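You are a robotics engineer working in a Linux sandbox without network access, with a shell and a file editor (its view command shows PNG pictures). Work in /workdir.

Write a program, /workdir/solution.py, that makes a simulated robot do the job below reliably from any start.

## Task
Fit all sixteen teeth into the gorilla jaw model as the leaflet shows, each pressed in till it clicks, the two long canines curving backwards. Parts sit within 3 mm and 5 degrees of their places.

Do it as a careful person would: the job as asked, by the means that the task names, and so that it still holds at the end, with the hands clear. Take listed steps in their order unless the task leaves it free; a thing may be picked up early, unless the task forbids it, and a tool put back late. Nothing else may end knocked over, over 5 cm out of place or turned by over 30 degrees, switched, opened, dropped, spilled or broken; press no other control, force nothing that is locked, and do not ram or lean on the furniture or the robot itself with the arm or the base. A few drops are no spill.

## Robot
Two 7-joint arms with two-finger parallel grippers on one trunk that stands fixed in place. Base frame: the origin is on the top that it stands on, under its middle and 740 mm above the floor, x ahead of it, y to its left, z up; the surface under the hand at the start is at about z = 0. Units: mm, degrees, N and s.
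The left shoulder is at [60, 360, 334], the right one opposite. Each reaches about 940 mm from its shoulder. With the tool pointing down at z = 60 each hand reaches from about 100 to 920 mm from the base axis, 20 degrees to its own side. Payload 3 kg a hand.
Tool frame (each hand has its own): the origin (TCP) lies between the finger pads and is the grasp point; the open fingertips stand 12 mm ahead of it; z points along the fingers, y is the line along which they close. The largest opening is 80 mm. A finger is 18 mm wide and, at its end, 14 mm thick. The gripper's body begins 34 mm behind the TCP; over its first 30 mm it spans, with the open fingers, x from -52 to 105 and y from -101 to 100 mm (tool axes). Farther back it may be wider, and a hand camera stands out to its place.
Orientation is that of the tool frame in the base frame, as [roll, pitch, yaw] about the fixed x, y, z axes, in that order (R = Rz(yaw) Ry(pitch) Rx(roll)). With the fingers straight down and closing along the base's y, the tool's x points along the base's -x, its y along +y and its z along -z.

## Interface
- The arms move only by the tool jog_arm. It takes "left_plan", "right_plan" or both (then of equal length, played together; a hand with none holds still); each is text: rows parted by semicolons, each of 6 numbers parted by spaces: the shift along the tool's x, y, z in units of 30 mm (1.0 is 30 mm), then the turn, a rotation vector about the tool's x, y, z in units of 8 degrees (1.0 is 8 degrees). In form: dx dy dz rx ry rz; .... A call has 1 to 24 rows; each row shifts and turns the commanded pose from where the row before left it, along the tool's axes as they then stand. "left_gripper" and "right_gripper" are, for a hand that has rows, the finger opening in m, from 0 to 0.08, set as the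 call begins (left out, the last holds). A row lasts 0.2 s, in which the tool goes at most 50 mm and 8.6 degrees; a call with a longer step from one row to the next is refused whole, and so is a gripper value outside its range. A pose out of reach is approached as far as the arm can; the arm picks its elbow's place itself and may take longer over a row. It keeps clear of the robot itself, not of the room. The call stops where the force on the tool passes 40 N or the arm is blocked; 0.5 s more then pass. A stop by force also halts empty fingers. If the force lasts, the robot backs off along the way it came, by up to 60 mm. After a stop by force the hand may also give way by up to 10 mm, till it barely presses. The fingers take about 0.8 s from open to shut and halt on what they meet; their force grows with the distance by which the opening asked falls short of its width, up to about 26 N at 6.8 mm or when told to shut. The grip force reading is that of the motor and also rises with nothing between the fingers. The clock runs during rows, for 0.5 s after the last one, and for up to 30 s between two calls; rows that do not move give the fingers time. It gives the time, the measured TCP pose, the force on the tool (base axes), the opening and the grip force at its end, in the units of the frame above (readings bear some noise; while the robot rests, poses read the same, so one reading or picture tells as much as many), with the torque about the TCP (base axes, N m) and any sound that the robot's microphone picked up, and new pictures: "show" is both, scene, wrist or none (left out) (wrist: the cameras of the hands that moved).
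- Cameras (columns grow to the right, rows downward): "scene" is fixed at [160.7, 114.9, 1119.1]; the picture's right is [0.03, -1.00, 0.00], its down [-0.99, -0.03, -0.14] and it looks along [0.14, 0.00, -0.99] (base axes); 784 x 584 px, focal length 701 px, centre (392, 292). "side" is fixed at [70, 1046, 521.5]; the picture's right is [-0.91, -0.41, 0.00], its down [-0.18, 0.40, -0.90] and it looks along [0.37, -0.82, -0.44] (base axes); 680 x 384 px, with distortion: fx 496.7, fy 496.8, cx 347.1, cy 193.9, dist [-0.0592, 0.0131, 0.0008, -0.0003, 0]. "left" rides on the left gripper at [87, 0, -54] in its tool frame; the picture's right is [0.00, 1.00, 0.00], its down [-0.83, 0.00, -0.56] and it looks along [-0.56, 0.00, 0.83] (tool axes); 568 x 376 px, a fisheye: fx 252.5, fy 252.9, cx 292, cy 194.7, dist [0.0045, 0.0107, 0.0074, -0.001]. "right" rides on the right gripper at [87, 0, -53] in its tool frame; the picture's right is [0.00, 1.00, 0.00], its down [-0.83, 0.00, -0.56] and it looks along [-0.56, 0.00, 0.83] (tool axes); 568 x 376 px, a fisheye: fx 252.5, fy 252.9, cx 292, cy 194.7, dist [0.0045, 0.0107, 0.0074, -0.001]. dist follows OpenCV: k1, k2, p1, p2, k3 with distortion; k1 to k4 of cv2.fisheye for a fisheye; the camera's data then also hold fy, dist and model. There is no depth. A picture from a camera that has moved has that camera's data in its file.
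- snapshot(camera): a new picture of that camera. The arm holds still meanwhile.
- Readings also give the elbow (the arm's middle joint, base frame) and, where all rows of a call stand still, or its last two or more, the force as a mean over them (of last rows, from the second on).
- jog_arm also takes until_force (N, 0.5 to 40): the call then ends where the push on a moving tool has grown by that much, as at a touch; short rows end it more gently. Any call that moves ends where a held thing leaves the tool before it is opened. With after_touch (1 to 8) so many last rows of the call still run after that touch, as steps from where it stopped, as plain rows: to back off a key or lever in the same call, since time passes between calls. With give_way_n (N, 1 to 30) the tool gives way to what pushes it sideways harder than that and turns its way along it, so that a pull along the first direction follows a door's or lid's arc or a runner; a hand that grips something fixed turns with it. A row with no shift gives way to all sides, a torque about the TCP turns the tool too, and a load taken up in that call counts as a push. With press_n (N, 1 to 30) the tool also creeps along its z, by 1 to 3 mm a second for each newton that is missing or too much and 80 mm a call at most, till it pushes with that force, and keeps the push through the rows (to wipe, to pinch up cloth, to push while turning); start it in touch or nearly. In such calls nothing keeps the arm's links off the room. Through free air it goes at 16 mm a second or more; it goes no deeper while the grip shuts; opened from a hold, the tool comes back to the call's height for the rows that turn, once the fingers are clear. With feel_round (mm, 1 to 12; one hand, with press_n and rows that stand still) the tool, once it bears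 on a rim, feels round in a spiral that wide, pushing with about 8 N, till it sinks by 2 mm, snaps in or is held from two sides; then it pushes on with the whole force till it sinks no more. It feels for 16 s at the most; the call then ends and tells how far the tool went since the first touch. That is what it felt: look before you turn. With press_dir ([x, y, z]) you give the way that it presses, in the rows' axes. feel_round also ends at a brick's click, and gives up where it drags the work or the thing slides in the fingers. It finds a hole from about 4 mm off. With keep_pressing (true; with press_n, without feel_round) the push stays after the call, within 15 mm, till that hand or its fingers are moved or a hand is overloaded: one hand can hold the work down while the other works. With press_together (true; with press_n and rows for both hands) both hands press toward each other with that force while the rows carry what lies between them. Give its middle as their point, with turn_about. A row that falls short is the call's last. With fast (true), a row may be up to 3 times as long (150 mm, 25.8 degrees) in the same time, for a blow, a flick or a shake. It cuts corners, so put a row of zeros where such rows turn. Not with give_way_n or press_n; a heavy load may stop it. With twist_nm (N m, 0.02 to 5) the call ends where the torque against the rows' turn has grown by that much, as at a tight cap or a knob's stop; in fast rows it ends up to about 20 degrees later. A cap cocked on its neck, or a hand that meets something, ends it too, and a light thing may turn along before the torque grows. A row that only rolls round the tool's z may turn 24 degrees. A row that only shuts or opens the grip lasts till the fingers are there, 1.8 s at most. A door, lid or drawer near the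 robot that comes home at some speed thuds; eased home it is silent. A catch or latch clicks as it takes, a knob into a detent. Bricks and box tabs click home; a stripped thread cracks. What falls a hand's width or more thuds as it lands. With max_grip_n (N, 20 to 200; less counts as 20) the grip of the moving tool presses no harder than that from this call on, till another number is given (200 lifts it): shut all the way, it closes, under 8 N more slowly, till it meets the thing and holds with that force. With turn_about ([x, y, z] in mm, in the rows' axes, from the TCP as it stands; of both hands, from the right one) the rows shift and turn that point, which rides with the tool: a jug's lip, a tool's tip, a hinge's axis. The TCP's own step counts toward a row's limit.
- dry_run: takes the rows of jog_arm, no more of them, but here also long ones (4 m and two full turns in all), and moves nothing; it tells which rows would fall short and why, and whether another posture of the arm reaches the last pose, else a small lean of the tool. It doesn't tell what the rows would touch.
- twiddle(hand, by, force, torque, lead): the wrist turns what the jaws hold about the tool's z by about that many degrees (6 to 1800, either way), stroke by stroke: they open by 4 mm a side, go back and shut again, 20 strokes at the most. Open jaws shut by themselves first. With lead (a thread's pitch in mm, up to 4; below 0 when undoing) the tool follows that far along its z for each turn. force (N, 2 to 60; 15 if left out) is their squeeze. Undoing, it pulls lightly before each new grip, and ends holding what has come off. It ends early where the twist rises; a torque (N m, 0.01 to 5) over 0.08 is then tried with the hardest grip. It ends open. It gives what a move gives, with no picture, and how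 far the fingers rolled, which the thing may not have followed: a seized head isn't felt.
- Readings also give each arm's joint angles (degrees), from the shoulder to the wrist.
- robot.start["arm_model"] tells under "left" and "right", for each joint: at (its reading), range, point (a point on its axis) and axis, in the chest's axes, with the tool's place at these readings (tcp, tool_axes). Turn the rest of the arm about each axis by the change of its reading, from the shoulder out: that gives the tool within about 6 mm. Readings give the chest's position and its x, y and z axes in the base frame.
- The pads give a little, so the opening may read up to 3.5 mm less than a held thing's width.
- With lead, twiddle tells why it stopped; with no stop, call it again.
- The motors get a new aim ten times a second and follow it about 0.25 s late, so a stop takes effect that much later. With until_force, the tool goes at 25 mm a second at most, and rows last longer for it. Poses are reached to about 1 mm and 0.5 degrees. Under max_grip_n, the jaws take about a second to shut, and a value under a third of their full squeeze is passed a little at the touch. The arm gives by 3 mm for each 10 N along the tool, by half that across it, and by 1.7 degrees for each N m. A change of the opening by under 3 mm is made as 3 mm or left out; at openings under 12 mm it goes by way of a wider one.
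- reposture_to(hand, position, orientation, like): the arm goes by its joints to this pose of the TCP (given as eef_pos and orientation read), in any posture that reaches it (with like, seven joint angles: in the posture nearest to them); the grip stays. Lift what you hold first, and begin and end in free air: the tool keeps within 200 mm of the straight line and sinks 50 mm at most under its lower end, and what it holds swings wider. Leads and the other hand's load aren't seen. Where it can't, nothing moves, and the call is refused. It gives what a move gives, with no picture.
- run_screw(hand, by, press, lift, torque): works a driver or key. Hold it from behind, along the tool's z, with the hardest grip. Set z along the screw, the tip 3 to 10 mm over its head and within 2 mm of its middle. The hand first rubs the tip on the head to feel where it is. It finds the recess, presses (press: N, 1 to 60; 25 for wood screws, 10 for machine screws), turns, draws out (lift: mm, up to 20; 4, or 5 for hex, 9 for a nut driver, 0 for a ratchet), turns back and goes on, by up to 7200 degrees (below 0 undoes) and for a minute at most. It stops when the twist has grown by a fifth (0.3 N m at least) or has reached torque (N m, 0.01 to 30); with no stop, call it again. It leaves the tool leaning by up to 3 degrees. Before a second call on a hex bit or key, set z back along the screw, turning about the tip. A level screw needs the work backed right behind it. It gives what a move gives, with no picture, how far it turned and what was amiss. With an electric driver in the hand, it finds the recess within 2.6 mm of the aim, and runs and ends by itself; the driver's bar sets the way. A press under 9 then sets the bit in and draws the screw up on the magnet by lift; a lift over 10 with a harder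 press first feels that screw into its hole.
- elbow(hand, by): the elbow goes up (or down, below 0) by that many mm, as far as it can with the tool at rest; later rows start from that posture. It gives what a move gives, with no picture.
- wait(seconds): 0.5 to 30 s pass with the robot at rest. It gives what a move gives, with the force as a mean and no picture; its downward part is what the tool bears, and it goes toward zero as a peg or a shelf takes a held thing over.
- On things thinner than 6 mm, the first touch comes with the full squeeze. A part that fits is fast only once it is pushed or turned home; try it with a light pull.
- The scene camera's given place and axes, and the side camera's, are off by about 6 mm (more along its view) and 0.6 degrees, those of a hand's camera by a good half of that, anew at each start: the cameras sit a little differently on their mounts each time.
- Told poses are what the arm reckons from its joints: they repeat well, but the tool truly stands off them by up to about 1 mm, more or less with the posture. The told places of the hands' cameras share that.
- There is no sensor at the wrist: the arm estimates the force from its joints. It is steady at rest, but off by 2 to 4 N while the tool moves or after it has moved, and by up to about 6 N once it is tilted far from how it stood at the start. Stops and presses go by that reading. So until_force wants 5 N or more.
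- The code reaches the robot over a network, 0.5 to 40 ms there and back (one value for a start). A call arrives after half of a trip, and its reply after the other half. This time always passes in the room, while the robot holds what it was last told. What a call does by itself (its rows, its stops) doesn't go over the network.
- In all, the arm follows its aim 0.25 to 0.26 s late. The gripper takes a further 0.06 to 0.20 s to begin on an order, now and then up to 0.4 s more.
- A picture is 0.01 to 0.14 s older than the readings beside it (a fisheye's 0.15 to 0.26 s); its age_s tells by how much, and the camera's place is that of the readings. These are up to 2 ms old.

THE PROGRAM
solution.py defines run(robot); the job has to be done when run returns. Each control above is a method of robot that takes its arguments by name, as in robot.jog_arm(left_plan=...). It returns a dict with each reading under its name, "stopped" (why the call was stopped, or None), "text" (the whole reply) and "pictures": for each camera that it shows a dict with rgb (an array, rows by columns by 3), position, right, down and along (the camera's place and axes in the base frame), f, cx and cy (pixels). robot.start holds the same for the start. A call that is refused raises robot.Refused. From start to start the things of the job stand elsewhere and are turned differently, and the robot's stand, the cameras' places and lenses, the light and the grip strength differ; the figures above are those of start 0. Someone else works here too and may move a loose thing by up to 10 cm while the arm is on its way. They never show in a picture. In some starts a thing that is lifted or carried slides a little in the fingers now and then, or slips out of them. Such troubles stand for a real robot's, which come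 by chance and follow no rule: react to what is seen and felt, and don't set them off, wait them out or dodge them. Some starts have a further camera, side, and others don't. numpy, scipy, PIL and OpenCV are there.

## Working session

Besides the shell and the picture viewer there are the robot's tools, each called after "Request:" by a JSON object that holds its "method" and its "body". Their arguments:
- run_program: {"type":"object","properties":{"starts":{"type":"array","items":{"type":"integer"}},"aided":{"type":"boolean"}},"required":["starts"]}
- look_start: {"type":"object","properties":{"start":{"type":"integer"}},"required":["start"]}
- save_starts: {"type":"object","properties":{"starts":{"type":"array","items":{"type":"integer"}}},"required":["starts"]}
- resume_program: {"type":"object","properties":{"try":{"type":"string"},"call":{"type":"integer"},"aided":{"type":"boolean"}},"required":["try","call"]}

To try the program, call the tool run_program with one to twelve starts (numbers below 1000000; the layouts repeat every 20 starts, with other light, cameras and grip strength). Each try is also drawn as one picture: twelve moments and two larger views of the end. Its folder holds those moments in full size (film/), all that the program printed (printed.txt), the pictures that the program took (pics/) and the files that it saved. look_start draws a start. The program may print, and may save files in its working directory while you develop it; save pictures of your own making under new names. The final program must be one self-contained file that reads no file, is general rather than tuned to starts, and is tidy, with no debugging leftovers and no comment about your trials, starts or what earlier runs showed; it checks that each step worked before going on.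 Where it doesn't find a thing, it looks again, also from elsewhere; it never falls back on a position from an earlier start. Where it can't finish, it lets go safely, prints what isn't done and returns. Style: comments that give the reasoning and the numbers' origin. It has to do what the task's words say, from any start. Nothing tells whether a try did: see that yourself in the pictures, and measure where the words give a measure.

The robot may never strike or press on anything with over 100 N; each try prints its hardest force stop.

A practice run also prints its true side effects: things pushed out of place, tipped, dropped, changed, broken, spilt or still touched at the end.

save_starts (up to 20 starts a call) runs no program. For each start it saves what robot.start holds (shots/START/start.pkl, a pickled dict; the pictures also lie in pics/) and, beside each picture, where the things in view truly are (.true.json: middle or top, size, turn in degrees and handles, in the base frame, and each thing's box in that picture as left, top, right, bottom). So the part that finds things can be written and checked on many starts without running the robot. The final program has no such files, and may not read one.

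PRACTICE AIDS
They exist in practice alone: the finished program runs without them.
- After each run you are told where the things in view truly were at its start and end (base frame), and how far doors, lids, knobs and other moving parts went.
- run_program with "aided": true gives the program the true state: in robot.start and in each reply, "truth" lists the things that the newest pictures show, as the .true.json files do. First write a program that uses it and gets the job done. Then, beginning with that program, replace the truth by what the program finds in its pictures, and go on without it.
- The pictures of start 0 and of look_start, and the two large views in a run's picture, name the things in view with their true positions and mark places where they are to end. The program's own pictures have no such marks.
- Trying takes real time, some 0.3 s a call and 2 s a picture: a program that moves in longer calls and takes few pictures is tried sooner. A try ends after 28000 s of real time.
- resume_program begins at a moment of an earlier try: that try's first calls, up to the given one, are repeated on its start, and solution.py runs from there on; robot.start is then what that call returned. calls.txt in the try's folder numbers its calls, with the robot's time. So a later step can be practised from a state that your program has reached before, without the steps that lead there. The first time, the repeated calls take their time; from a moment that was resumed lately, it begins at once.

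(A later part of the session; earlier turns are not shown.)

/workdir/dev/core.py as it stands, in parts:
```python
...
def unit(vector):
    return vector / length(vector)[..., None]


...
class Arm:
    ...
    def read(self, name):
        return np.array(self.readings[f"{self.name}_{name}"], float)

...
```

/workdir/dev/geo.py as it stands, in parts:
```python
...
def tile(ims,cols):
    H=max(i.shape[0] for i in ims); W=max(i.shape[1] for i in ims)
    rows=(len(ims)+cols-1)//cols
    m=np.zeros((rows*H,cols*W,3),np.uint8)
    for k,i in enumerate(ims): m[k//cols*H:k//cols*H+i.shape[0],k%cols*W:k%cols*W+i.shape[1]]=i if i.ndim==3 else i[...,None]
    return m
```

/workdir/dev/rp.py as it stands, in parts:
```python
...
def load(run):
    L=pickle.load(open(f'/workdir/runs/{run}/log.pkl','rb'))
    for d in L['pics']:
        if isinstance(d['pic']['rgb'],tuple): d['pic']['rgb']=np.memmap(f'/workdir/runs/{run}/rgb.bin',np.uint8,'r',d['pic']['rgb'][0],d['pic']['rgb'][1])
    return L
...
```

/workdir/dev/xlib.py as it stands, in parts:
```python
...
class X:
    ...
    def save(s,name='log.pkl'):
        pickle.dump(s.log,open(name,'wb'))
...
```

```bash
cd /workdir; cat src/h_job.py
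```

```text
# ---------------------------------------------------------------- the job


def find_held(view, guess, R, p, gap):
    """The tooth in a hand at this pose, for it may have slid or turned between the pads."""
    # In the fingers' shade a crown may look black, and its sides can't be told from the pads.
    side, view = np.array([[[-60, gap / 2 - 2, -40], [60, 60, 60]]]), copy(view)
    view.hand, view.evidence = [(R, p, side), (R @ rz(180), p, side)], view.evidence + view.shows["dark"][..., None]
    ray = unit(guess.middle - view.p)
    axes = np.c_[ray, R[:, 1], np.cross(ray, R[:, 1])]

    def rated(start, spread):
        tooth, met = fit_tooth(view, start, spread, axes=axes, reaches=(8, 6, 4, 3, 2))
        total, mean = Sketch(view, tooth).support(view.evidence)
        slid = np.hypot(length(tooth.middle - guess.middle) / 30, length(turn_of(tooth.R @ guess.R.T)) / 60)
        return total * met * np.exp(-slid ** 2) * (mean > .2), met, tooth

    # A picture tells little of depth and pitch, so the grip is believed as long as the outline agrees with it.
    score, met, tooth = rated(guess, (.6, 1, 2, 3, 1, 2))
    if met > .75 and score > 0 and length(tooth.middle - guess.middle) < 2.5:
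        return tooth
    starts = [guess, tooth]
    for roll, count in ((0, 6), (-40, 2), (40, 2)):  # taken by two corners, it rolls till its sides lie on the pads
        rolled = guess.turned(turn(roll * guess.R[:, 2]), guess.p)
        moved = [rolled.turned(turn(pitch * R[:, 1]), guess.middle).moved(np.eye(3), R @ (x, 0, z))
                 for x, z, pitch in grid(range(-12, 13, 4), range(-8, 13, 4), range(-45, 46, 15))]
        starts += sorted(moved, key=lambda start: -Sketch(view, start).support(view.evidence)[0])[:count]
    score, met, tooth = max([(1.1 * score, met, tooth)] + [rated(start, (3, 1, 3, 3, 8, 3)) for start in starts],
                            key=lambda option: option[0])
    if score <= 0 or met < .45:
        raise Setback(f"the {guess.kind} doesn't show in the hand")
    return tooth


def squared(tooth, pads):
    """Sides that nearly face the pads are pressed flat on them, which is surer than what a picture tells."""
    twist = (bearing(pads @ tooth.R) + 45) % 90 - 45
    return tooth.turned(turn(twist * tooth.R[:, 2]), tooth.p) if abs(twist) < 8 else tooth


class Job:
    def __init__(self, robot):
        self.robot, readings = robot, dict(robot.start)
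        self.arms = [Arm(robot, name, readings) for name in ("left", "right")]
        self.world = self.planner = None
        self.scouts = itertools.cycle(self.arms)
        self.lost = dict.fromkeys(ORDER, 0)  # teeth that even a search of the whole table didn't turn up
        self.hints = []  # where a tooth was last seen before it went missing

    # ------------------------------------------------------------ going about

    @staticmethod
    def rise(arm):
        """To the height of travel; each time that the robot balks, 20 mm more towards the middle of the reach."""
        (R, p), slant = arm.aim, 20 * min(arm.balks, 4)
        high = arm.above(R, p) + np.clip(arm.shoulder + (400, 0, 0) - p, -slant, slant) * (1, 1, 0)
        if length((high - p)[:2]) > 1 and p[2] < TRAVEL - HOVER:
            with suppress(Setback):  # straight out of its place first, as far as that goes
                arm.reach(R, p + HOVER * UP)
        if p[2] < TRAVEL - 1:
            arm.reach(R, high)

    def travel(self, stop):
        """Up, and over to the place above a stop; with a tooth, low if possible. The other arm waits aside."""
        for arm in sorted(self.arms, key=lambda arm: arm is stop.arm):
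            goal = stop if arm is stop.arm else arm.rest
            high = arm.above(goal.R, goal.p)
            if arm.load and goal.hold and not arm.balks and (way := self.planner.low_way(arm, goal)):
                arm.reach(*way[0][1])
                for q, pose in way[1:]:
                    arm.swing(q, pose)
            elif length(arm.aim[1] - high) > 3 or length(turn_of(arm.aim[0].T @ goal.R)) > 1:
                self.rise(arm)
                *detour, last = self.planner.route(arm, goal.q)
                for q in detour:
                    arm.swing(q)
                arm.swing(last, (goal.R, high))

    def hover(self, stop, height):
        """Come to at least this height over a stop and take a picture. Empty fingers open wide, out of the view."""
        self.travel(stop)
        arm, obstacles, p = stop.arm, self.world.obstacles(stop.tooth), stop.p + height * UP
        boxes = hand_boxes(0, stop.gap if arm.load else 80.)
        # Where they have no room for that, the hand stays higher up, or else further back.
        places = [p + more * UP - back * stop.R[:, 2] * (1, 1, 0)
                  for back in (0, 15, 30, 45) for more in np.arange(0, max(TRAVEL - p[2], 1), 10)]
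        p = next((place for place in places if hand_room(obstacles, boxes, stop.R, place) > 3), places[-1])
        arm.reach(stop.R, p, gap=None if arm.load else 80., rest=3)  # a picture is up to 0.26 s old
        return arm.look()

    def look_at(self, point, arms, distance=250., azimuth=0., slope=85.):
        """A picture of a point, from as near this direction as an arm can go."""
        stops = [Stop(*looking(point, distance + back, azimuth + aside, slope - flatter),
                      abs(aside) / 15 + flatter / 8 + back / 20)
                 for aside in range(-150, 181, 30) for flatter in (0, 15, 30) for back in (0, 60)]
        stop = self.planner.best([stop for stop in stops if stop.p[2] >= TRAVEL], arms)
        if stop is None:
            raise Setback("no arm can look there")
        return self.hover(stop, 0.)

    # ------------------------------------------------------------ seeing

    def overview(self):
        """The whole table from a hand high over its middle; each time from the other hand and another place.

        The scene camera won't do for this: it may stand where an arm hides the things from it.
        """
        def go(arm, R, p):
            arm.swing(arm.solve(R[None], p[None])[0][0], (R, p))

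        for arm in self.arms:  # over the leaflet, which is 260 mm high, and aside
            arm.reach(arm.aim[0], np.r_[arm.aim[1][:2], 380.])
        for arm in self.arms:
            go(arm, DOWN, PARK * (1, arm.side, 1))
        arm = next(self.scouts)
        go(arm, *looking(np.array([500, 50 * arm.side, 0]), 520, 0, 70))  # the fingers then hide only what is far back
        arm.grip(80.)
        return arm.look()

    def survey(self):
        """Find the fixtures in an overview, then everything more exactly from near by."""
        view = self.overview()
        jaw = Jaw(*search(view, Jaw, (400, 0), (280, 450), range(0, 360, 3), 4), Jaw.SOCKETS)
        # Begun at the end nearer the camera's post, the incisors leave the hand room to lean away from that.
        if length(jaw.place([1, 0, 0])) < length(jaw.p):
            jaw.holes = [replace(socket, x=-socket.x) for socket in jaw.holes]
        racks = [Rack(*search(view, Rack, (400, jaw.p[1] + arm.side * 330), (280, 260), range(0, 180, 3), 4), [])
                 for arm in self.arms]
        leaflet = Leaflet(*search(view, Leaflet, (580, 0), (160, 450), range(-20, 21, 2), 5), [])
        self.world = world = World(jaw, racks, leaflet)
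        world.widen(view)
        if "side" in self.robot.start["pictures"]:
            x, y, z = self.robot.start["pictures"]["side"]["position"]
            world.furniture = np.vstack([world.furniture, post(x, y, 50, z + 40)])
        self.planner = Planner(world, self.arms)
        for arm, rack in zip(self.arms, racks):
            self.survey_side(arm, rack)
        view = self.look_at(leaflet.p, self.arms, 330, slope=70)  # teeth may lie at its foot, where every mm counts
        leaflet.yaw, leaflet.p = search(view, Leaflet, leaflet.p, (24, 12), leaflet.yaw + np.arange(-8, 9) / 2, 1.5)
        world.take_in(view)

    def survey_side(self, arm, rack):
        """Look at the jaw and a rack from all round; their rims also tell how the camera sits on the hand."""
        world, jaw = self.world, self.world.jaw
        arm.mat = None  # taken anew from working height: in the overview the mat looks brighter
        views = [self.look_at(jaw.p + 50 * UP, [arm], 230, azimuth * arm.side, slope)
                 for azimuth, slope in ((0, 70), (-70, 60), (60, 80))]
        jaw.yaw, jaw.p = search(views[0], Jaw, jaw.p, (36, 36), jaw.yaw + np.arange(-4, 5), 1.5)
        arm.mount = adjust(views, [(jaw, jaw.holes)], world.solids, arm.mount)[0]
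        view = self.look_at(rack.p, [arm], 290)
        # Shifted by one hole, a rack still matches nearly as well: so it is sought far round once more.
        rack.yaw, rack.p = search(view, Rack, rack.p, (160, 160), range(0, 180, 3), 3)
        rack.yaw, rack.p = search(view, Rack, rack.p, (12, 12), rack.yaw + np.arange(-4, 5), 1.5)
        adjust([view], [(rack, [])], world.solids)
        rack.holes = read_holes(view, rack)
        # From over its corners, for a rack hides the teeth that lie against it.
        views += [view] + [self.look_at(rack.p + (x, y * arm.side, 0), [arm], 270)
                           for x, y in ((90, -130), (-70, -130), (-70, 130), (90, 130))]
        arm.mount, met = adjust(views, [(jaw, jaw.holes), (rack, rack.holes)], world.solids, arm.mount, 3., (3, 2, 2))
        if (met[:, 1] < .6 * met[:, 0]).any():
            raise Setback("the jaw or a rack isn't where it seemed to be")
        for view in views:
            world.take_in(view)

    def refresh(self, view, fixture, point):
        """Refit a fixture to its rims near a point. False where they don't show as they should."""
        holes = [hole for hole in self.world.empty(fixture)
                 if length(fixture.local(point)[:2] - (hole.x, hole.y)) < 90]
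        before = fixture.yaw, fixture.p
        for reaches in ((5, 4, 3, 2), (12, 8, 5, 4, 3, 2)):  # from very near, 3 mm make over 10 pixels
            (seen, met), = adjust([view], [(fixture, holes)], self.world.solids, loose=2., reaches=reaches)[1]
            if seen >= 8 and met >= .55 * seen:
                return True
            fixture.yaw, fixture.p = before
            if seen < 8:  # too little of it is in view to tell
                return True
        return False

    def find_again(self, fixture, arms):
        """Look for a fixture that seems to have been moved, by 10 cm at the most. True if it has been."""
        view, before = self.look_at(fixture.p + fixture.TOP * UP, arms, 330), fixture.place(fixture.BLOCKS[0])
        if not self.refresh(view, fixture, fixture.p):
            fixture.yaw, fixture.p = search(view, type(fixture), fixture.p, (130, 130),
                                            fixture.yaw + np.arange(-40, 41, 2), 2)
            adjust([view], [(fixture, self.world.empty(fixture))], self.world.solids)
        self.world.take_in(view)
        return length(fixture.place(fixture.BLOCKS[0]) - before).max() > 4

    def follow(self, view, point, search_lost=True):
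        """Keep up with the fixtures near a point: they are light, and a finger or somebody may have moved them.

        True if a hand has gone off to look for one.
        """
        lost = [fixture for fixture in self.world.fixtures
                if fixture.covers(point, 45) and not self.refresh(view, fixture, point) and search_lost]
        if any([self.find_again(fixture, self.arms) for fixture in lost]):
            raise Setback("a rack or the jaw has been moved")
        return bool(lost)

    def missing(self, kind):
        """How many teeth of a kind are neither fitted nor known to be anywhere."""
        return len(self.world.open_sockets(kind)) - sum(t.kind == kind and t.trust > .3 for t in self.world.teeth)

    def seek(self, azimuth=0.):
        """Look at all that is doubtful, where a tooth was lost, and then everywhere, till none is missing."""
        world, looked = self.world, []
        everywhere = list(grid(np.linspace(260, world.edge - 150, 3), np.arange(-600, 601, 200), [0]))
        while any(self.missing(kind) > self.lost[kind] for kind in ORDER):
            doubtful = [t.middle for t in world.teeth if t.trust <= .3] + [s[:3] for s in world.strays]
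            here = (self.hints or [world.jaw.p])[-1]
            points = [(p, 200.) for p in sorted(doubtful, key=lambda p: length(p - here))] + [
                (p, 300.) for p in self.hints[::-1] + sorted(everywhere, key=lambda p: length(p - here))]
            points = [(p, d) for p, d in points if all(length((p - q)[:2]) > 30 or d < e for q, e in looked)]
            if not points:
                break
            looked.append(points[0])
            with suppress(Setback):  # a place that can't be looked at is left out
                point, distance = points[0]
                view = self.look_at(point, self.arms, distance, azimuth)
                self.follow(view, point)
                world.take_in(view)
        self.hints, self.lost = [], {kind: max(self.missing(kind), 0) for kind in ORDER}

    def inspect(self):
        """See from above that every tooth that clicked is in its socket; if not, that socket is open again."""
        world, jaw = self.world, self.world.jaw
        view = self.look_at(jaw.p + jaw.TOP * UP, self.arms, 230)
        self.follow(view, jaw.p)
        for socket in list(world.fitted):
            rows, columns, labels = Sketch(view, jaw.seated(socket)).pixels()
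            if view.shows["ivory"][rows, columns][labels == LABELS.index("ivory")].mean() < .25:
                print(f"Beginning anew: the {socket.kind} that clicked isn't in its socket.")
                world.fitted.remove(socket)

    # ------------------------------------------------------------ taking and bringing

    @staticmethod
    def alike(stop, other):
        """So that a picture taken for the one serves for the other."""
        return (stop.arm is other.arm and length((stop.p - other.p)[:2]) < 15
                and length(turn_of(stop.R.T @ other.R)) < 20)

    def approach(self, stop, plan):
        """Bring a hand over a tooth. plan gives the possible stops for it, and is asked again after a close look."""
        world, daring = self.world, self.planner.daring + 1  # a close look makes things surer
        for look in range(4):
            tooth, view = stop.tooth, self.hover(stop, HOVER)
            away = self.follow(view, tooth.p, search_lost=look == 0)
            if view.plain(tooth, world.solids() + world.pale_solids()) > .6:  # else the last picture has to do
                tooth.trust = 0.
            world.take_in(view)
            same = [t for t in world.teeth
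                    if t.kind == tooth.kind and length(t.middle - tooth.middle) < 14 and t.trust > .3]
            if not same:
                self.hints.append(tooth.middle)
                raise Setback(f"the {tooth.kind} isn't where it was")
            self.planner.daring = daring
            before, stop = stop, min(plan(same[0]), key=self.planner.effort, default=None)
            if stop is None:
                raise Setback(f"from close by, there is no room to take the {tooth.kind}")
            if self.alike(stop, before) and not away:
                stop.arm.grip(stop.gap)
                stop.arm.reach(stop.R, np.r_[stop.p[:2], stop.arm.aim[1][2]])
                return stop
        raise Setback(f"the plan for the {tooth.kind} doesn't settle")

    def take(self, stop):
        arm, tooth = stop.arm, stop.tooth
        reply = arm.feel(stop.R, stop.p)
        if reply["stopped"]:
            self.planner.barred.append(stop)
            raise Setback(f"the hand met something on its way down to the {tooth.kind}")
        arm.confirm(reply)
        width = arm.grip(0)
        self.world.teeth.remove(tooth)
        self.hints.append(tooth.middle)
        arm.load = stop
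        if not min(2 * tooth.shape.half.min(), stop.hold.width) - 5 < width < stop.hold.width + 3:
            arm.release(stop.gap)
            self.world.teeth.append(replace(tooth, trust=0.))
            raise Setback(f"the fingers missed the {tooth.kind}")

    def bring(self, take, targets):
        """Carry the held tooth over the best target and aim there from a picture; gives the stop to go down to."""
        arm, kind = take.arm, take.tooth.kind
        stop, sought = self.planner.best(list(targets(take.hold)), [arm]), []
        for _ in range(5):
            if stop is None:
                raise Setback(f"the {kind} can't be brought anywhere as it is held")
            # With its tip 25 mm over the rim, the root doesn't hide the hole from the camera.
            view = self.hover(stop, 25 + SHAPES[kind].depth - stop.drop)
            if not arm.holding():
                raise Setback(f"the {kind} slipped out")
            R, p = arm.pose()
            held = squared(find_held(view, arm.load.hold.tooth(kind, R, p), R, p, arm.read("finger_gap")), R[:, 1])
            hold = Hold(held.R.T @ R, (p - held.p) @ held.R, take.hold.width)
            arm.load, view.hand[-1] = replace(take, hold=hold), held.solid(.5)
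            away = not self.refresh(view, stop.fixture, stop.tooth.p) and stop.fixture not in sought
            if away:
                sought.append(stop.fixture)
                self.find_again(stop.fixture, [arm])
            before, stop = stop, self.planner.best(list(targets(hold)), [arm])
            if stop and self.alike(stop, before) and not away:
                return stop
        raise Setback(f"the aim for the {kind} doesn't settle")

    @staticmethod
    def enter(stop, short):
        """Lower a root into its hole, to this much short of the stop.

        Where the tip meets the rim, it is tried nearer the camera and farther from it:
        that is the way in which a picture errs most. A tip finds its hole from 2.4 mm off.
        """
        arm, along = stop.arm, unit(stop.R[:, 0] * (1, 1, 0))
        rim = stop.p[2] - stop.drop + stop.tooth.shape.depth  # the TCP's height at which the tip is level with it
        for aside in (0, 3, -3, 6, -6):
            p = stop.p + aside * along
            arm.reach(stop.R, np.r_[p[:2], max(arm.aim[1][2], rim + 5)])
            arm.move(stop.R, p + short * UP, until_force=TOUCH)
            if not arm.holding():
                break
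            if arm.pose()[1][2] < rim - 5:
                return
            arm.reach(stop.R, np.r_[p[:2], max(arm.aim[1][2], rim) + 5])
        raise Setback(f"the {stop.tooth.kind}'s root didn't find the hole")

    def leave(self, stop):
        """Let go of the tooth at a stop. It is looked at again before it is next taken."""
        failures = stop.arm.load.tooth.failures
        stop.arm.release(stop.gap)
        self.world.teeth.append(replace(stop.tooth, trust=.5, failures=failures))

    def stand_up(self, take, targets):
        """From lying to standing in a rack."""
        self.take(take)
        stop = self.bring(take, targets)
        self.enter(stop, 0.)
        self.leave(stop)

    def fit(self, take, targets):
        """From standing to its socket."""
        self.take(take)
        stop = self.bring(take, targets)
        arm, clicks = stop.arm, stop.arm.clicks
        self.enter(stop, 3.)
        # The arm is a spring of 3 mm for each 10 N, so steps of 2 mm raise the push by 7 N each.
        # A socket takes up to 25 N, and the reading may be 6 N off.
        for _ in range(14):
            if arm.clicks > clicks or arm.read("contact_force")[2] > 32 or not arm.holding():
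                break
            if arm.shift(-2 * UP, step=1.)["stopped"]:
                break
        arm.move(*arm.pose())  # take the push off before the fingers let go
        if arm.clicks == clicks:
            self.leave(stop)
            raise Setback(f"the {take.tooth.kind} didn't click")
        arm.release(stop.gap)
        self.world.fitted.append(stop.hole)

    def shift(self, take, targets):
        """From a tight place to a clearing."""
        self.take(take)
        stop = self.planner.best(list(targets(take.hold)), [take.arm])
        if stop is None:
            raise Setback(f"no clearing is in reach of the {take.tooth.kind}")
        self.set_down(stop)

    def drag(self, stop):
        """Out of a corner, with the fingertips: slowly, and no further if it catches on something."""
        arm, tooth = stop.arm, stop.tooth
        idle = arm.read("contact_force")[2]
        if arm.feel(stop.R, stop.p)["stopped"]:
            for _ in range(2):  # it has met the tooth early: set the push to what was meant
                arm.shift((.3 * (arm.read("contact_force")[2] - idle) - (stop.press or -1)) * UP)
        arm.shift(stop.way, step=2., until_force=1.5 * TOUCH)
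        arm.shift(30 * UP)
        self.planner.strokes.append(stop)
        self.world.teeth.remove(tooth)
        for other in self.world.teeth:  # it may have pushed its neighbours: the next picture fits them anew
            if length(other.middle - tooth.middle - stop.way / 2) < 70:
                other.trust = min(other.trust, .4)
        self.world.teeth.append(replace(tooth.moved(np.eye(3), stop.way / 2), trust=0.))
        self.seek()
        for stayed in [seen for seen in self.world.teeth if length(seen.middle - tooth.middle) < 5]:
            stayed.failures = tooth.failures
            raise Setback(f"the {tooth.kind} didn't come along")

    def set_down(self, stop):
        arm = stop.arm
        self.travel(stop)
        arm.reach(stop.R, stop.p + HOVER * UP)
        if not arm.holding():
            raise Setback("the tooth slipped out")
        arm.feel(stop.R, stop.p)
        self.leave(stop)

    def let_go(self):
        """Put back what a hand still holds; or note where it fell."""
        for arm in [arm for arm in self.arms if arm.load]:
            arm.grip(0)  # a stop may have halted the empty fingers
            if arm.holding():
                self.set_down(arm.load)
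            else:
                self.hints.append(arm.aim[1] * (1, 1, 0))
                arm.load = None

    # ------------------------------------------------------------ the whole

    def moves(self, kind):
        """Groups of moves that bring a tooth of this kind nearer its socket, the more direct ones first.

        A move is a tooth, what gives the stops to begin it with, and what carries it out from one of them.
        """
        world, planner = self.world, self.planner

        def carry(tooth, finish, holds, targets):
            return tooth, lambda seen: planner.pairs(seen, holds, targets, self.arms), partial(finish, targets=targets)

        def clear(tooth):
            return carry(tooth, self.shift, level_holds, partial(spot_stops, planner.spots(tooth)))

        def topple(tooth):
            return carry(tooth, self.shift, partial(level_holds, leans=(30, 45)),
                         partial(topple_stops, kind, planner.clearings(tooth.p, tooth)[:40:4]))

        # First those that have fallen across the sockets, or that the fitted ones would shut in.
        urgent = [tooth for tooth in world.teeth if tooth.floor == Jaw.TOP or planner.shut_in(tooth)]
        yield [clear(tooth) for tooth in urgent]
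        yield [(tooth, planner.drags, self.drag) for tooth in urgent]
        teeth = [tooth for tooth in world.teeth if tooth.kind == kind]
        yield [carry(tooth, self.fit, upright_holds, partial(planner.socket_stops, kind))
               for tooth in teeth if tooth.tilt < 30]
        seats = planner.seats(kind)
        yield [carry(tooth, self.stand_up, upright_holds if tooth.tilt < 30 else leaning_holds,
                     partial(rack_stops, seats)) for tooth in teeth if tooth.tilt < 135]
        yield [topple(tooth) for tooth in teeth if tooth.tilt > 110]  # on its cusps or its blade
        # A tooth in a tight place is moved to a clearing; failing that, one that may be in its way.
        near = 130 if planner.daring else 60  # in the way of a hand that lies nearly flat, or just of the fingers
        others = [other for other in world.teeth if other not in teeth
                  and (other.floor or any(length(other.middle - tooth.middle) < near for tooth in teeth))]
        lying = [tooth for group in (teeth, others) for tooth in sorted(group, key=lambda tooth: tooth.failures)
                 if not tooth.planted and (seats or tooth.floor)]
        for tooth in lying:
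            yield [clear(tooth)]
        for tooth in lying:
            yield [(tooth, planner.drags, self.drag)]

    def advance(self, kind):
        """Make the best move for this kind. False where there is none."""
        # A tooth that keeps failing waits till all else has been tried; so does a move with hardly any berth.
        for patience, daring in ((4, 0.), (9, 0.), (12, 2.2)):
            self.planner.daring = daring
            for group in self.moves(kind):
                options = [(stop, plan, move) for tooth, plan, move in group
                           if tooth.failures < patience for stop in plan(tooth)]
                if options:
                    stop, plan, move = min(options, key=lambda option: option[0].cost + option[0].tooth.failures)
                    stop.tooth.failures += 1
                    move(self.approach(stop, plan))
                    self.hints, self.planner.doubt = [], 0
                    return True
        return False

    def fit_all(self, kind):
        searches = self.planner.doubt = 0
        for tooth in self.world.teeth:  # being moved out of another's way doesn't count against it
            tooth.failures = 0
        for _ in range(60):
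            try:
                self.let_go()
                if not self.world.open_sockets(kind):
                    self.inspect()
                    if not self.world.open_sockets(kind):
                        return
                self.seek(120. * searches)
                if not self.advance(kind):
                    searches += 1
                    if searches == 3:
                        break
                    self.lost[kind] = 0
                    for tooth in self.world.teeth:  # nothing can be done as things seem: look afresh
                        tooth.trust *= tooth.kind != kind
            except Setback as setback:
                print(f"Beginning anew: {setback}.")
                self.planner.rethink()
                if self.planner.doubt > 20:  # so many in a row are no mere bad luck
                    break
        print(f"Not every {kind} could be fitted; going on with the other teeth.")

    def persist(self, step):
        """Try a step up to three times."""
        for _ in range(3):
            try:
                step()
                return True
            except Setback as setback:
                print(f"Trying again: {setback}.")
        return False

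    def run(self):
        if not self.persist(self.survey):
            print("Not done: the jaw and the racks weren't found, so no tooth is fitted.")
            return
        for kind in 2 * ORDER:  # what had to be left out may be within reach once the other teeth are out of its way
            if self.world.open_sockets(kind):
                self.fit_all(kind)
        self.persist(self.let_go)
        for arm in self.arms:
            self.persist(partial(self.travel, arm.rest))
        undone = [socket.kind for socket in self.world.jaw.holes if socket not in self.world.fitted]
        print(f"Not done: {', '.join(undone)}." if undone else "All sixteen teeth have clicked home.")


def run(robot):
    Job(robot).run()
```

```bash
cd /workdir; cat src/e_arm.py; cat dev/t61.py
```

```text
# ---------------------------------------------------------------- arms

# The hand as boxes in the tool frame, mirrored in y: x from, x to, y from, y to,
# z from, z to, and the berth that each keeps. The sizes are the robot's stated
# ones, with the outline that its cameras show of it. The fingers' y is counted
# from the pad's face.
FINGERS = np.array([[-9, 9, 0, 14.5, -8, 12.5, 1],
                    [-10, 10, 0, 21, -16, -8, 2],
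                    [-11, 11, 0, 27, -34, -16, 2]], float)
HAND = np.array([[-20, 20, -102, 102, -110, -34, 3],     # body
                 [-52, -20, -17, 17, -80, -43, 3],       # block opposite the camera
                 [77, 98, -13, 13, -82, -47, 4],         # camera, in two steps
                 [98, 111, -13, 13, -82, -60, 4],
                 [20, 91, -13, 13, -100, -65, 4],        # its stalk
                 [-22, 22, -97, 97, -152, -110, 8],      # button pad and cable
                 [-46, 46, -46, 46, -290, -110, 10]], float)  # last link
CORNERS = np.array(list(itertools.product((0, 1), (2, 3), (4, 5))))
# Balls round the wrist, the forearm and the elbow: how far from the wrist to the elbow, how far
# to the inner side, where the forearm bends round the wrist's motor, and the radius with its berth.
LINK_SHARES = np.array([0, 0, .2, .25, .5, .75, 1])[:, None]
LINK_ASIDES = np.array([0, 88, 68, 0, 0, 0, 0])[:, None]
LINK_RADII = np.array([80, 65, 60, 85, 100, 90, 105])
WRIST = 210.   # from the TCP back to the wrist's middle
TRAVEL = 145.  # TCP height for going about: a held root then clears the rami (94) and the canines
TOUCH = 10.    # N; the force reading is off by up to 6 N with nothing touched


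def hand_boxes(shut, gap):
    """The hand's boxes while the fingers move between two openings."""
    return np.vstack([FINGERS + np.array([0, 0, shut, gap, 0, 0, 0]) / 2, HAND])


def underside(boxes, R):
    """How far the hand, berths included, reaches below its TCP."""
    corners = boxes[:, CORNERS]
    heights = corners[..., 0] * R[2, 0] - abs(corners[..., 1] * R[2, 1]) + corners[..., 2] * R[2, 2]
    return (boxes[:, 6] - heights.min(1)).max()


def hand_room(obstacles, boxes, R, p):
    """Least room, beyond its berths, between the hand and obstacles (rows of x, y, z, radius).

    Nothing here overhangs, so where the hand has room it can also come straight down.
    """
    if underside(boxes, R) > p[2]:
        return -99.
    local = (obstacles[:, :3] - p) @ R
    near = (abs(local - (30, 0, -140)) - obstacles[:, 3:] < (110, 130, 180)).all(1)
    x, y, z = local[near].T[..., None]
    out = np.array([np.maximum(boxes[:, i] - v, v - boxes[:, i + 1]) for i, v in ((0, x), (2, abs(y)), (4, z))])
    apart = np.sqrt(np.square(np.maximum(out, 0)).sum(0)) + np.minimum(out.max(0), 0)  # below 0 inside a box
    return (apart - boxes[:, 6] - obstacles[near, 3:]).min(initial=20.)


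def link_room(obstacles, balls):
    """The same for the wrist, the forearm and the elbow."""
    low = (balls[..., 2] - LINK_RADII).min()
    near = obstacles[obstacles[:, 2] + obstacles[:, 3] > low - 30]
    return (length(balls[..., None, :] - near[:, :3]) - LINK_RADII[:, None] - near[:, 3]).min(initial=low)


class Arm:
    """One arm: its kinematics, from the model that the robot gives, and its moves."""

    def __init__(self, robot, name, readings):
        self.robot, self.name, self.readings = robot, name, readings
        self.side = 1 if name == "left" else -1
        model = robot.start["arm_model"][name]
        chest_R, chest_p = np.array(readings["chest axes"]).T, np.array(readings["chest position"])
        self.zero = np.array(model["at"])
        self.low, self.high = np.array(model["range"]).T
        self.low[5] = -10  # folded further back, the hand comes near its own forearm
        self.points = np.array(model["point"]) @ chest_R.T + chest_p
        self.axes = unit(np.array(model["axis"]) @ chest_R.T)
        self.cross = np.array([np.cross(np.eye(3), axis) for axis in self.axes])
        self.tcp = chest_R @ model["tcp"] + chest_p
        self.tool = Rotation.from_matrix(chest_R @ np.array(model["tool_axes"]).T).as_matrix()
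        self.shoulder = self.points[0]
        self.aim = R, p = self.pose()
        self.eye = (robot.start["pictures"][name]["position"] - p) @ R  # its camera's told place, in the tool frame
        self.mount = np.zeros(6)  # how the camera truly sits, see View
        self.mat = None           # the mat's colour in one of the camera's first pictures; later ones may not show it
        self.load = None          # the stop at which it shut on a tooth, till it opens again
        self.clicks = 0           # how many the microphone has picked up during this arm's moves
        self.balked = []          # places of the wrist to which the robot wouldn't go
        self.balks = 0            # how many of the last moves in a row were such

    def read(self, name):
        return np.array(self.readings[f"{self.name}_{name}"], float)

    def pose(self):
        return Rotation.from_euler("xyz", self.read("orientation"), degrees=True).as_matrix(), self.read("eef_pos")

    def chain(self, q):
        """Tool poses, joint points and joint axes for many rows of joint angles."""
        angle = np.radians(q - self.zero)[..., None, None]
        steps = np.eye(3) + np.sin(angle) * self.cross + (1 - np.cos(angle)) * (self.cross @ self.cross)
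        R, shift = np.tile(np.eye(3), (len(q), 1, 1)), np.zeros((len(q), 3))
        points, axes = np.empty((2, len(q), 7, 3))
        for i in range(7):
            points[:, i], axes[:, i] = R @ self.points[i] + shift, R @ self.axes[i]
            R = R @ steps[:, i]
            shift = points[:, i] - R @ self.points[i]
        return R @ self.tool, R @ self.tcp + shift, points, axes

    def balls(self, q):
        points, axes = self.chain(np.atleast_2d(q))[2:]
        return points[:, 4:5] + LINK_SHARES * (points[:, 3:4] - points[:, 4:5]) - self.side * LINK_ASIDES * axes[:, 5:6]

    def strain(self, q):
        """A posture's cost and its slope: joints near their ends, or the elbow swung aside."""
        below, above = np.exp((self.low - q) / 10), np.exp((q - self.high) / 10)
        swing = np.array([0, 0, 1, 0, .3, 0, 0]) / 70 ** 2
        return (4 * (below + above) + swing * q * q).sum(-1), .4 * (above - below) + 2 * swing * q

    def postures(self, R, p):
        """Three first guesses for each tool pose: elbow up, and swung to either side."""
        q = np.repeat([[0., 0, 0, 130, 0, 50, 0], [-45, 25, 45, 130, -30, 40, 0],
                       [45, 25, -45, 130, 30, 40, 0]], len(p), 0)
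        R, p = np.tile(R, (3, 1, 1)), np.tile(p, (3, 1))
        q[:, 0] -= self.side * bearing((p - WRIST * R[:, :, 2] - self.shoulder).T)  # the arms mirror each other
        rest = self.chain(q)[0].transpose(0, 2, 1) @ R
        roll = -self.side * np.degrees(np.arctan2(rest[:, 1, 0] - rest[:, 0, 1], rest[:, 0, 0] + rest[:, 1, 1]))
        middle = (self.low[6] + self.high[6]) / 2
        q[:, 6] = (roll - middle + 180) % 360 - 180 + middle
        return q

    def solve(self, R, p, near=None):
        """Joint angles and their strain (inf: out of reach) for many tool poses."""
        count = len(p)
        q = self.postures(R, p) if near is None else near
        R, p = np.tile(R, (len(q) // count, 1, 1)), np.tile(p, (len(q) // count, 1))
        for step in range(30):
            q = np.clip(q, self.low, self.high)
            now_R, now_p, points, axes = self.chain(q)
            error = np.hstack([(p - now_p) / 300, np.cross(now_R, R, axis=1).sum(2) / 2])
            J = np.concatenate([np.cross(axes, now_p[:, None] - points) / 300, axes], 2)
            # The spare joint is spent on easing the strain, save in the last steps.
            ease = np.clip(-12 * self.strain(q)[1], -.15, .15) * (step < 26)
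            need = error - (ease[:, None] @ J)[:, 0]
            weights = np.linalg.solve(J.transpose(0, 2, 1) @ J + 1e-3 * np.eye(6), need[..., None])
            change = np.degrees((J @ weights)[..., 0] + ease)
            q = q + change / np.maximum(1, abs(change).max(1, keepdims=True) / 20)
        # The robot's own moves want a few degrees to spare in each joint.
        good = (abs(error).max(1) < 2e-3) & (np.minimum(q - self.low, self.high - q).min(1) > 4)
        good &= (now_R * R).sum((1, 2)) > 2
        strain = np.where(good, self.strain(q)[0], np.inf).reshape(-1, count)
        best = strain.argmin(0)
        return q.reshape(-1, count, 7)[best, np.arange(count)], strain.min(0)

    def above(self, R, p):
        """The TCP's place at the height of travel, where the wrist is level with the shoulders.

        The arm can't fold it nearer its own than 345 mm; wrist and hand keep clear of the other.
        """
        other = self.shoulder * (1, -1, 1)
        for shoulder, back, least in ((self.shoulder, WRIST, 345), (other, WRIST, 285), (other, 50, 250)):
            out = (p - back * R[..., 2] - shoulder) * (1, 1, 0)
            p = p + (np.maximum(least - length(out), 0) * (p[..., 2] < TRAVEL - 1))[..., None] * unit(out)
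        return np.maximum(p, (-np.inf, -np.inf, TRAVEL))

    def note(self, reply, R, p):
        """Keep the readings and the commanded pose, from which the next rows start."""
        self.readings.update(reply)
        self.clicks += "snap" in str(reply.get("heard"))
        self.aim = self.pose() if reply["stopped"] else (R, p)
        return reply

    def confirm(self, reply):
        """A move through free air has to end where it was meant to."""
        (R, p), (aim_R, aim_p) = self.pose(), self.aim
        if reply["stopped"] or length(p - aim_p) > 4 or length(turn_of(R.T @ aim_R)) > 3:
            if not reply["stopped"]:
                self.balked.append(aim_p - WRIST * aim_R[:, 2])
                self.balks += 1
            self.aim = R, p
            raise Setback("the tooth slipped out" if self.load and not self.holding()
                          else f"the {self.name} arm didn't get to its aim")
        self.balks = 0

    def move(self, R, p, step=30., gap=None, rest=0, **options):
        """Go straight to a pose, by step mm a row; gap sets the fingers as the move begins."""
        from_R, from_p = self.aim
        spin = turn_of(from_R.T @ R)
        count = int(max(length(p - from_p) / step, length(spin) / 6)) + 1
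        rows = [np.r_[(from_R @ turn(spin * i / count)).T @ (p - from_p) / 30, spin / 8] / count
                for i in range(count)] + [np.zeros(6)] * rest
        if gap is not None:
            options[f"{self.name}_gripper"] = float(np.clip(gap, 0, 80)) / 1000
        for first in range(0, len(rows), 24):
            plan = ";".join(" ".join(f"{v:.5f}" for v in row) for row in rows[first:first + 24])
            reply = self.note(self.robot.jog_arm(**{f"{self.name}_plan": plan}, **options), R, p)
            if reply["stopped"]:
                break
        return reply

    def reach(self, R, p, **options):
        self.confirm(self.move(R, p, **options))

    def feel(self, R, p):
        """Go to a pose or to the first touch, at 12 mm a second: a hard finger's blow grows with its speed."""
        return self.move(R, p, step=2.4, until_force=TOUCH)

    def shift(self, by, **options):
        return self.move(self.aim[0], self.aim[1] + by, **options)

    def grip(self, gap):
        self.shift(np.zeros(3), gap=gap, rest=4)  # a second of still rows, for the fingers
        return float(self.read("finger_gap"))

    def release(self, gap):
        self.grip(gap)
        self.load = None

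    def holding(self):
        return self.load is not None and self.read("finger_gap") > 8  # an incisor, the thinnest, reads 14

    def look(self):
        self.readings.update(self.robot.snapshot(camera=self.name))
        (R, p), gap = self.pose(), float(self.read("finger_gap"))
        # The camera is fast to the tool, whereas its told place strays from the tool's with the posture.
        view = View(dict(self.readings["pictures"][self.name], position=p + R @ self.eye), self.mount, self.mat)
        self.mat = view.mat
        finger = hand_boxes(gap, gap)[:len(FINGERS), :6].reshape(-1, 3, 2).transpose(0, 2, 1) + [[-2, 0, -2], [2, 3, 2]]
        view.hand = [(R, p, np.vstack([finger, np.sort(finger * (1, -1, 1), 1)]))]
        if self.holding():
            view.hand.append(self.load.hold.tooth(self.load.tooth.kind, R, p).solid(1))
        return view

    def swing(self, q, pose=None):
        """Go to joint angles, in pieces so short that the robot's own way is the straight one."""
        start = self.read("joint angles")
        run = length(np.diff(self.chain(np.linspace(start, q, 9))[1], axis=0)).sum()
        # A long piece gets up to 500 mm a second, and would fling a tooth that slips; one of 70 mm, half that.
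        count = 4 * (int(max(*abs(q - start) / [50, 50, 60, 50, 90, 60, 170], run / 70 if self.load else 0)) + 1)
        way = start + np.linspace(0, 1, count + 1)[1:, None] * (q - start)
        poses = list(zip(*self.chain(way)[:2]))
        poses[-1] = pose or poses[-1]
        for last in range(3, count, 4):
            R, p = poses[last]
            angles = Rotation.from_matrix(R).as_euler("xyz", degrees=True)
            try:
                self.confirm(self.note(self.robot.reposture_to(
                    hand=self.name, position=p.tolist(), orientation=angles.tolist(), like=way[last].tolist()), R, p))
            except self.robot.Refused:  # too near the robot itself; led by rows, the arm swings its elbow aside
                for R, p in poses[last - 3:last + 1]:
                    self.reach(R, p)


import sys,glob,json,os; sys.argv=sys.argv[:1]
exec(open('/workdir/dev/rp.py').read().split("if __name__")[0])
r='/workdir/runs/060_start266/pics/'
def pic(n):
    f=glob.glob(r+f'{n:03d}_*.png')[0]; j=json.load(open(f[:-3]+'json')); j['rgb']=cv2.imread(f)[...,::-1].copy(); j['cam']=f.split('_')[-1][0]; return j
ns=sorted({int(os.path.basename(f).split('_')[0]) for f in glob.glob(r+'*.png')})[1:]
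v0=View(pic(ns[0])); jaw=Jaw(*search(v0, Jaw, (400, 0), (280, 450), range(0, 360, 3), 4), Jaw.SOCKETS)
racks=[Rack(*search(v0, Rack, (400, jaw.p[1] + s * 330), (280, 260), range(0, 180, 3), 4), []) for s in (1,-1)]
w=World(jaw,racks,Leaflet(*search(v0, Leaflet, (580, 0), (160, 450), range(-20, 21, 2), 5), [])); w.widen(v0)
M={}; MAT={}
for c,rack,idx in (('l',racks[0],ns[1:9]),('r',racks[1],ns[9:17])):
    MAT[c]=View(pic(idx[0])).mat; vs=[View(pic(n),mat=MAT[c]) for n in idx]
    jaw.yaw, jaw.p = search(vs[0], Jaw, jaw.p, (36, 36), jaw.yaw + np.arange(-4, 5), 1.5)
    m=adjust(vs[:3],[(jaw,jaw.holes)],w.solids,np.zeros(6))[0]; [v.remount(m) for v in vs]
    rack.yaw, rack.p = search(vs[3], Rack, rack.p, (20, 20), rack.yaw + np.arange(-4, 5), 1.5); adjust([vs[3]],[(rack,[])],w.solids); rack.holes=read_holes(vs[3],rack)
    M[c]=adjust(vs,[(jaw,jaw.holes),(rack,rack.holes)],w.solids,m,3.,(3,2,2))[0]
def view(n): p=pic(n); return View(p,M[p['cam']],MAT[p['cam']])
def desc(t): return f'{t.kind[0]} mid={t.middle} tilt={t.tilt:.0f} roll={np.degrees(np.arctan2(t.R[2,0],t.R[2,1])):.0f} low={(t.shape.vertices@t.R[2]+t.p[2]).min():.1f} trust={t.trust:.2f}'
w.fitted=[h for h in jaw.holes]
if __name__=='__main__':
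    print(M,SHAPES['canine'].rests); ims=[]
    for n in (1213,1226,1229,1233,1236,1294,1297,1319,1323,1326):
        v=view(n)
        for t in w.teeth: t.trust=0.
        w.take_in(v); print(n,[desc(t) for t in w.teeth if length(t.middle[:2]-(490,-290))<80],[s for s in w.strays if length(s[:2]-(490,-290))<80])
        u=v.project(np.array([485,-290,10.]))
        ims.append(cv2.getRectSubPix(np.uint8(overlay(v,w.teeth,w.strays,3)),(360,400),(float(u[0]*3),float(u[1]*3))))
    geo.save('/workdir/v/o.png',geo.tile(ims,5))
```

```bash
cd /workdir; head -30 runs/066_start300/calls.txt; awk '{print $NF}' runs/066_start300/calls.txt | sort | uniq -c; ls runs/066_start300/pics | head -5; cat runs/066_start300/pics/$(ls runs/066_start300/pics | grep json | sed -n 100p)
```

```text
1 1.4 s jog_arm
2 2.3 s jog_arm
3 4.4 s reposture_to
4 6.8 s reposture_to
5 9.1 s reposture_to
6 11.7 s reposture_to
7 13.4 s reposture_to
8 15.7 s jog_arm
9 15.7 s snapshot
10 18.3 s reposture_to
11 19.6 s jog_arm
12 19.6 s snapshot
13 22.5 s reposture_to
14 25.2 s reposture_to
15 26.5 s jog_arm
16 26.5 s snapshot
17 29.5 s reposture_to
18 32.3 s reposture_to
19 33.6 s jog_arm
20 33.6 s snapshot
21 36.0 s reposture_to
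22 37.3 s jog_arm
23 37.3 s snapshot
24 38.9 s reposture_to
25 40.2 s jog_arm
26 40.2 s snapshot
27 42.1 s reposture_to
28 43.4 s jog_arm
29 43.4 s snapshot
30 45.5 s reposture_to
   1028 jog_arm
    864 reposture_to
    181 snapshot
000_left.json
000_left.png
000_right.json
000_right.png
000_scene.json
{"position": [369.6, 97.0, 162.3], "right": [-0.9884, -0.1518, -0.0036], "down": [-0.1276, 0.8167, 0.5628], "along": [-0.0824, 0.5567, -0.8266], "f": 252.5, "cx": 292.0, "cy": 194.7, "fy": 252.9, "dist": [0.0045, 0.0107, 0.0074, -0.001], "model": "fisheye", "age_s": 0.201}
```

```bash
cd /workdir; cat > dev/t70.py <<'EOF'
import sys,glob,json,os
RUN=os.environ.get('RUN','066_start300'); sys.argv=sys.argv[:1]
exec(open('/workdir/dev/rp.py').read().split("if __name__")[0])
r=f'/workdir/runs/{RUN}/pics/'
def meta(n):
    f=glob.glob(r+f'{n:03d}_*.png')[0]; j=json.load(open(f[:-3]+'json')); j['cam']=f.split('_')[-1][0]; j['file']=f; return j
def pic(n):
    j=meta(n); j['rgb']=cv2.imread(j['file'])[...,::-1].copy(); return j
ns=sorted({int(os.path.basename(f).split('_')[0]) for f in glob.glob(r+'*.png')})[1:]
calls=[l.split() for l in open(f'/workdir/runs/{RUN}/calls.txt')]
snaps=[c for c in calls if c[-1]=='snapshot']
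def tool(j):
    y=np.array(j['right']); d=np.array(j['down']); a=np.array(j['along'])
    x=-.83*d-.56*a; z=-.56*d+.83*a; R=np.c_[unit(x),y,unit(z)]
    return R,np.array(j['position'])-R@(87,0,-53.5)
if __name__=='__main__':
    print(len(ns),len(snaps))
    for k,(n,c) in enumerate(zip(ns,snaps)):
        j=meta(n); R,p=tool(j)
        if k>=44: print(k,n,'call',c[0],c[1],j['cam'],np.round(p).astype(int),'lean',int(np.degrees(np.arccos(-R[2,2].clip(-1,1)))),end=' | ' if k%2==0 else '\n')
EOF
python dev/t70.py
```

```text
181 181
44 452 call 405 742.1 r [219  79 109] lean 0 | 45 465 call 418 767.5 r [313 270  71] lean 0
46 492 call 444 821.2 l [502 178  67] lean 34 | 47 505 call 456 840.5 l [377 -47  81] lean 29
48 515 call 466 856.8 r [379 -53  93] lean 0 | 49 527 call 477 874.5 r [249  83 109] lean 0
50 542 call 492 904.0 r [279 152  83] lean 0 | 51 559 call 508 939.5 r [500 183  67] lean 34
52 575 call 524 961.6 r [377 -49  81] lean 30 | 53 583 call 531 972.6 r [376 -49  94] lean 0
54 593 call 541 989.5 r [280  89 110] lean 0 | 55 606 call 554 1008.1 r [293 138 190] lean 28
56 613 call 560 1021.7 l [ 285 -144   68] lean 29 | 57 631 call 578 1047.0 l [426 353  82] lean 45
58 649 call 595 1075.6 l [ 282 -140   67] lean 34 | 59 663 call 609 1100.5 r [ 344 -101  210] lean 28
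60 671 call 617 1118.1 l [ 507 -206   67] lean 24 | 61 692 call 637 1143.1 l [425 353  82] lean 45
62 702 call 647 1162.3 r [421 349  93] lean 0 | 63 721 call 666 1185.9 r [306  93 109] lean 0
64 737 call 681 1208.8 l [523 275  67] lean 29 | 65 751 call 695 1230.5 l [426 352  81] lean 43
66 761 call 705 1247.9 r [420 349  93] lean 0 | 67 780 call 723 1270.7 r [328  97 110] lean 0
68 797 call 740 1297.9 l [ 311 -180   68] lean 24 | 69 818 call 760 1323.9 l [422 353  81] lean 40
70 839 call 781 1355.0 l [ 312 -175   67] lean 24 | 71 859 call 801 1381.1 l [421 349  81] lean 41
72 881 call 822 1412.2 l [ 313 -170   67] lean 19 | 73 894 call 835 1432.8 l [380 -98  82] lean 45
74 901 call 842 1443.0 l [ 430 -120  268] lean 28 | 75 911 call 852 1455.8 l [378 -91  84] lean 47
76 922 call 862 1474.6 r [387 -96  93] lean 0 | 77 937 call 877 1495.0 r [289 193 108] lean 0
78 955 call 895 1534.9 l [474 387  82] lean 0 | 79 967 call 906 1557.3 l [514 412 182] lean 28
80 970 call 909 1577.2 l [479 404  82] lean 0 | 81 981 call 920 1601.2 l [513 414 182] lean 28
82 984 call 923 1617.8 l [477 407  83] lean 0 | 83 996 call 934 1641.6 l [506 421 181] lean 28
84 999 call 937 1644.6 l [419 385 268] lean 28 | 85 1002 call 940 1662.1 l [485 405  82] lean 0
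86 1013 call 951 1685.4 l [521 420 181] lean 28 | 87 1016 call 954 1690.1 l [493 431  67] lean 34
88 1033 call 971 1712.7 l [384 -97  81] lean 43 | 89 1053 call 990 1738.8 l [496 431  67] lean 34
90 1072 call 1009 1763.0 l [ 444 -192   81] lean 40 | 91 1084 call 1021 1780.5 r [ 443 -198   93] lean 0
92 1101 call 1038 1801.6 r [312 196 110] lean 0 | 93 1116 call 1052 1821.1 r [293 137 190] lean 28
94 1122 call 1058 1839.0 l [530 -22  71] lean 0 | 95 1139 call 1075 1877.1 r [562 -94  66] lean 44
96 1153 call 1089 1899.0 r [438 -45  81] lean 40 | 97 1162 call 1097 1912.9 r [428 -45  93] lean 0
98 1172 call 1107 1929.5 r [364 126 108] lean 0 | 99 1188 call 1123 1960.9 l [322 -31  71] lean 0
100 1208 call 1143 2001.2 r [563 -94  67] lean 44 | 101 1223 call 1157 2023.3 r [441 -41  81] lean 40
102 1233 call 1167 2039.7 l [426 -44  93] lean 0 | 103 1245 call 1179 2058.3 l [362 147 110] lean 0
104 1265 call 1199 2081.1 l [367 150 118] lean 0 | 105 1272 call 1206 2099.9 r [368 181 120] lean 0
106 1291 call 1224 2140.9 l [499 215  67] lean 44 | 107 1307 call 1240 2164.2 l [ 396 -152   81] lean 41
108 1314 call 1247 2175.7 l [ 386 -157   94] lean 0 | 109 1327 call 1260 2194.1 l [362 146 110] lean 0
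110 1331 call 1264 2197.7 l [363 161 121] lean 3 | 111 1349 call 1281 2228.6 l [534 383  71] lean 0
112 1364 call 1296 2258.7 l [592 514  67] lean 44 | 113 1378 call 1310 2281.0 l [436 332  81] lean 42
114 1394 call 1326 2306.7 l [589 515  67] lean 44 | 115 1408 call 1340 2329.1 l [435 333  81] lean 42
116 1425 call 1356 2354.9 l [586 515  67] lean 44 | 117 1446 call 1377 2382.1 l [431 -50  81] lean 34
118 1465 call 1396 2414.3 l [434 -51  93] lean 0 | 119 1477 call 1408 2464.2 l [478 387  76] lean 14
120 1482 call 1412 2469.8 l [504 375 178] lean 28 | 121 1485 call 1415 2504.3 l [479 387  76] lean 14
122 1489 call 1419 2513.6 l [504 375 179] lean 28 | 123 1492 call 1422 2548.1 l [479 388  76] lean 14
124 1496 call 1426 2557.6 l [504 375 178] lean 28 | 125 1501 call 1431 2596.6 r [331 129  93] lean 0
126 1509 call 1438 2608.4 l [291 141 290] lean 28 | 127 1512 call 1441 2643.6 l [479 387  76] lean 14
128 1516 call 1445 2653.1 l [459 374 180] lean 13 | 129 1519 call 1448 2687.6 l [478 387  76] lean 14
130 1523 call 1452 2697.3 l [501 388 178] lean 28 | 131 1532 call 1460 2738.2 r [476 378  77] lean 29
132 1546 call 1474 2770.0 l [501 363 179] lean 28 | 133 1551 call 1479 2779.5 r [285 199 210] lean 28
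134 1554 call 1482 2784.8 r [358 165 119] lean 0 | 135 1563 call 1491 2800.1 r [359 165 109] lean 0
136 1578 call 1506 2828.9 l [471 379  66] lean 0 | 137 1582 call 1510 2855.5 l [471 379  66] lean 0
138 1591 call 1519 2876.9 l [491 329 179] lean 28 | 139 1597 call 1524 2892.5 r [457 280  66] lean 0
140 1603 call 1530 2905.0 l [468 346  66] lean 0 | 141 1612 call 1539 2926.5 l [488 295 178] lean 28
142 1617 call 1544 2945.7 r [451 290  70] lean 0 | 143 1634 call 1561 2981.9 l [500 214  67] lean 44
144 1650 call 1577 3005.4 l [ 398 -159   81] lean 41 | 145 1666 call 1593 3032.3 l [497 216  67] lean 44
146 1681 call 1607 3054.4 l [441 -55  81] lean 42 | 147 1712 call 1638 3093.7 l [492 216  67] lean 44
148 1725 call 1651 3115.2 l [439 -59  80] lean 41 | 149 1741 call 1667 3140.2 l [487 210  67] lean 44
150 1754 call 1680 3161.5 l [439 -58  80] lean 40 | 151 1786 call 1711 3204.1 l [484 211  67] lean 44
152 1799 call 1724 3225.1 l [425 331  82] lean 27 | 153 1808 call 1733 3244.0 r [432 329  92] lean 0
154 1822 call 1747 3263.1 r [357 183 109] lean 0 | 155 1834 call 1759 3278.4 r [295 139 190] lean 28
156 1840 call 1765 3293.1 l [487  -8  68] lean 34 | 157 1854 call 1779 3314.6 l [428 325  82] lean 44
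158 1869 call 1794 3340.4 l [494  -4  67] lean 34 | 159 1883 call 1808 3362.2 l [428 326  82] lean 44
160 1899 call 1823 3389.4 l [497   0  68] lean 34 | 161 1906 call 1830 3400.8 r [ 436 -137  268] lean 28
162 1912 call 1836 3414.2 l [497   0  68] lean 39 | 163 1926 call 1850 3435.5 l [430 325  82] lean 46
164 1931 call 1855 3440.1 l [435 330  83] lean 32 | 165 1936 call 1860 3444.7 l [436 327  81] lean 40
166 1951 call 1875 3467.1 r [424 321  93] lean 0 | 167 1965 call 1889 3486.2 r [365 144 108] lean 0
168 1977 call 1901 3501.6 r [295 139 190] lean 28 | 169 1983 call 1907 3515.5 l [468 589  67] lean 44
170 2004 call 1928 3540.9 l [ 437 -101   84] lean 44 | 171 2028 call 1951 3570.6 l [465 596  67] lean 44
172 2049 call 1972 3596.1 l [ 437 -101   84] lean 44 | 173 2059 call 1982 3613.7 r [ 434 -103   93] lean 0
174 2072 call 1995 3632.6 r [349 100 112] lean 0 | 175 2085 call 2008 3655.5 r [462  92  71] lean 0
176 2099 call 2022 3687.4 r [501  93  67] lean 44 | 177 2113 call 2036 3707.8 r [ 434 -107   84] lean 46
178 2120 call 2043 3718.8 r [432 -99  94] lean 0 | 179 2136 call 2058 3738.7 r [333 199 113] lean 0
180 2149 call 2071 3757.5 r [295 138 190] lean 28 | 
```

```bash
cd /workdir; cat > dev/t71.py <<'EOF'
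import sys
ks=[int(a) for a in sys.argv[1].split(',')]; cols=int(sys.argv[2]); crop=len(sys.argv)>3
__name__='x'; exec(open('/workdir/dev/t70.py').read())
ims=[]
for k in ks:
    im=pic(ns[k])['rgb']
    if crop: im=cv2.resize(im[60:330,160:420],None,fx=1.5,fy=1.5,interpolation=cv2.INTER_CUBIC)
    im=im.copy(); cv2.putText(im,str(k),(5,22),0,.8,(255,255,0),2); ims.append(im)
geo.save('/workdir/v/o.png',geo.tile(ims,cols))
EOF
python dev/t71.py 56,57,58,61,68,69,70,71,72,73,87,88,112,113,115 5 c
```

```text
(no output)
```

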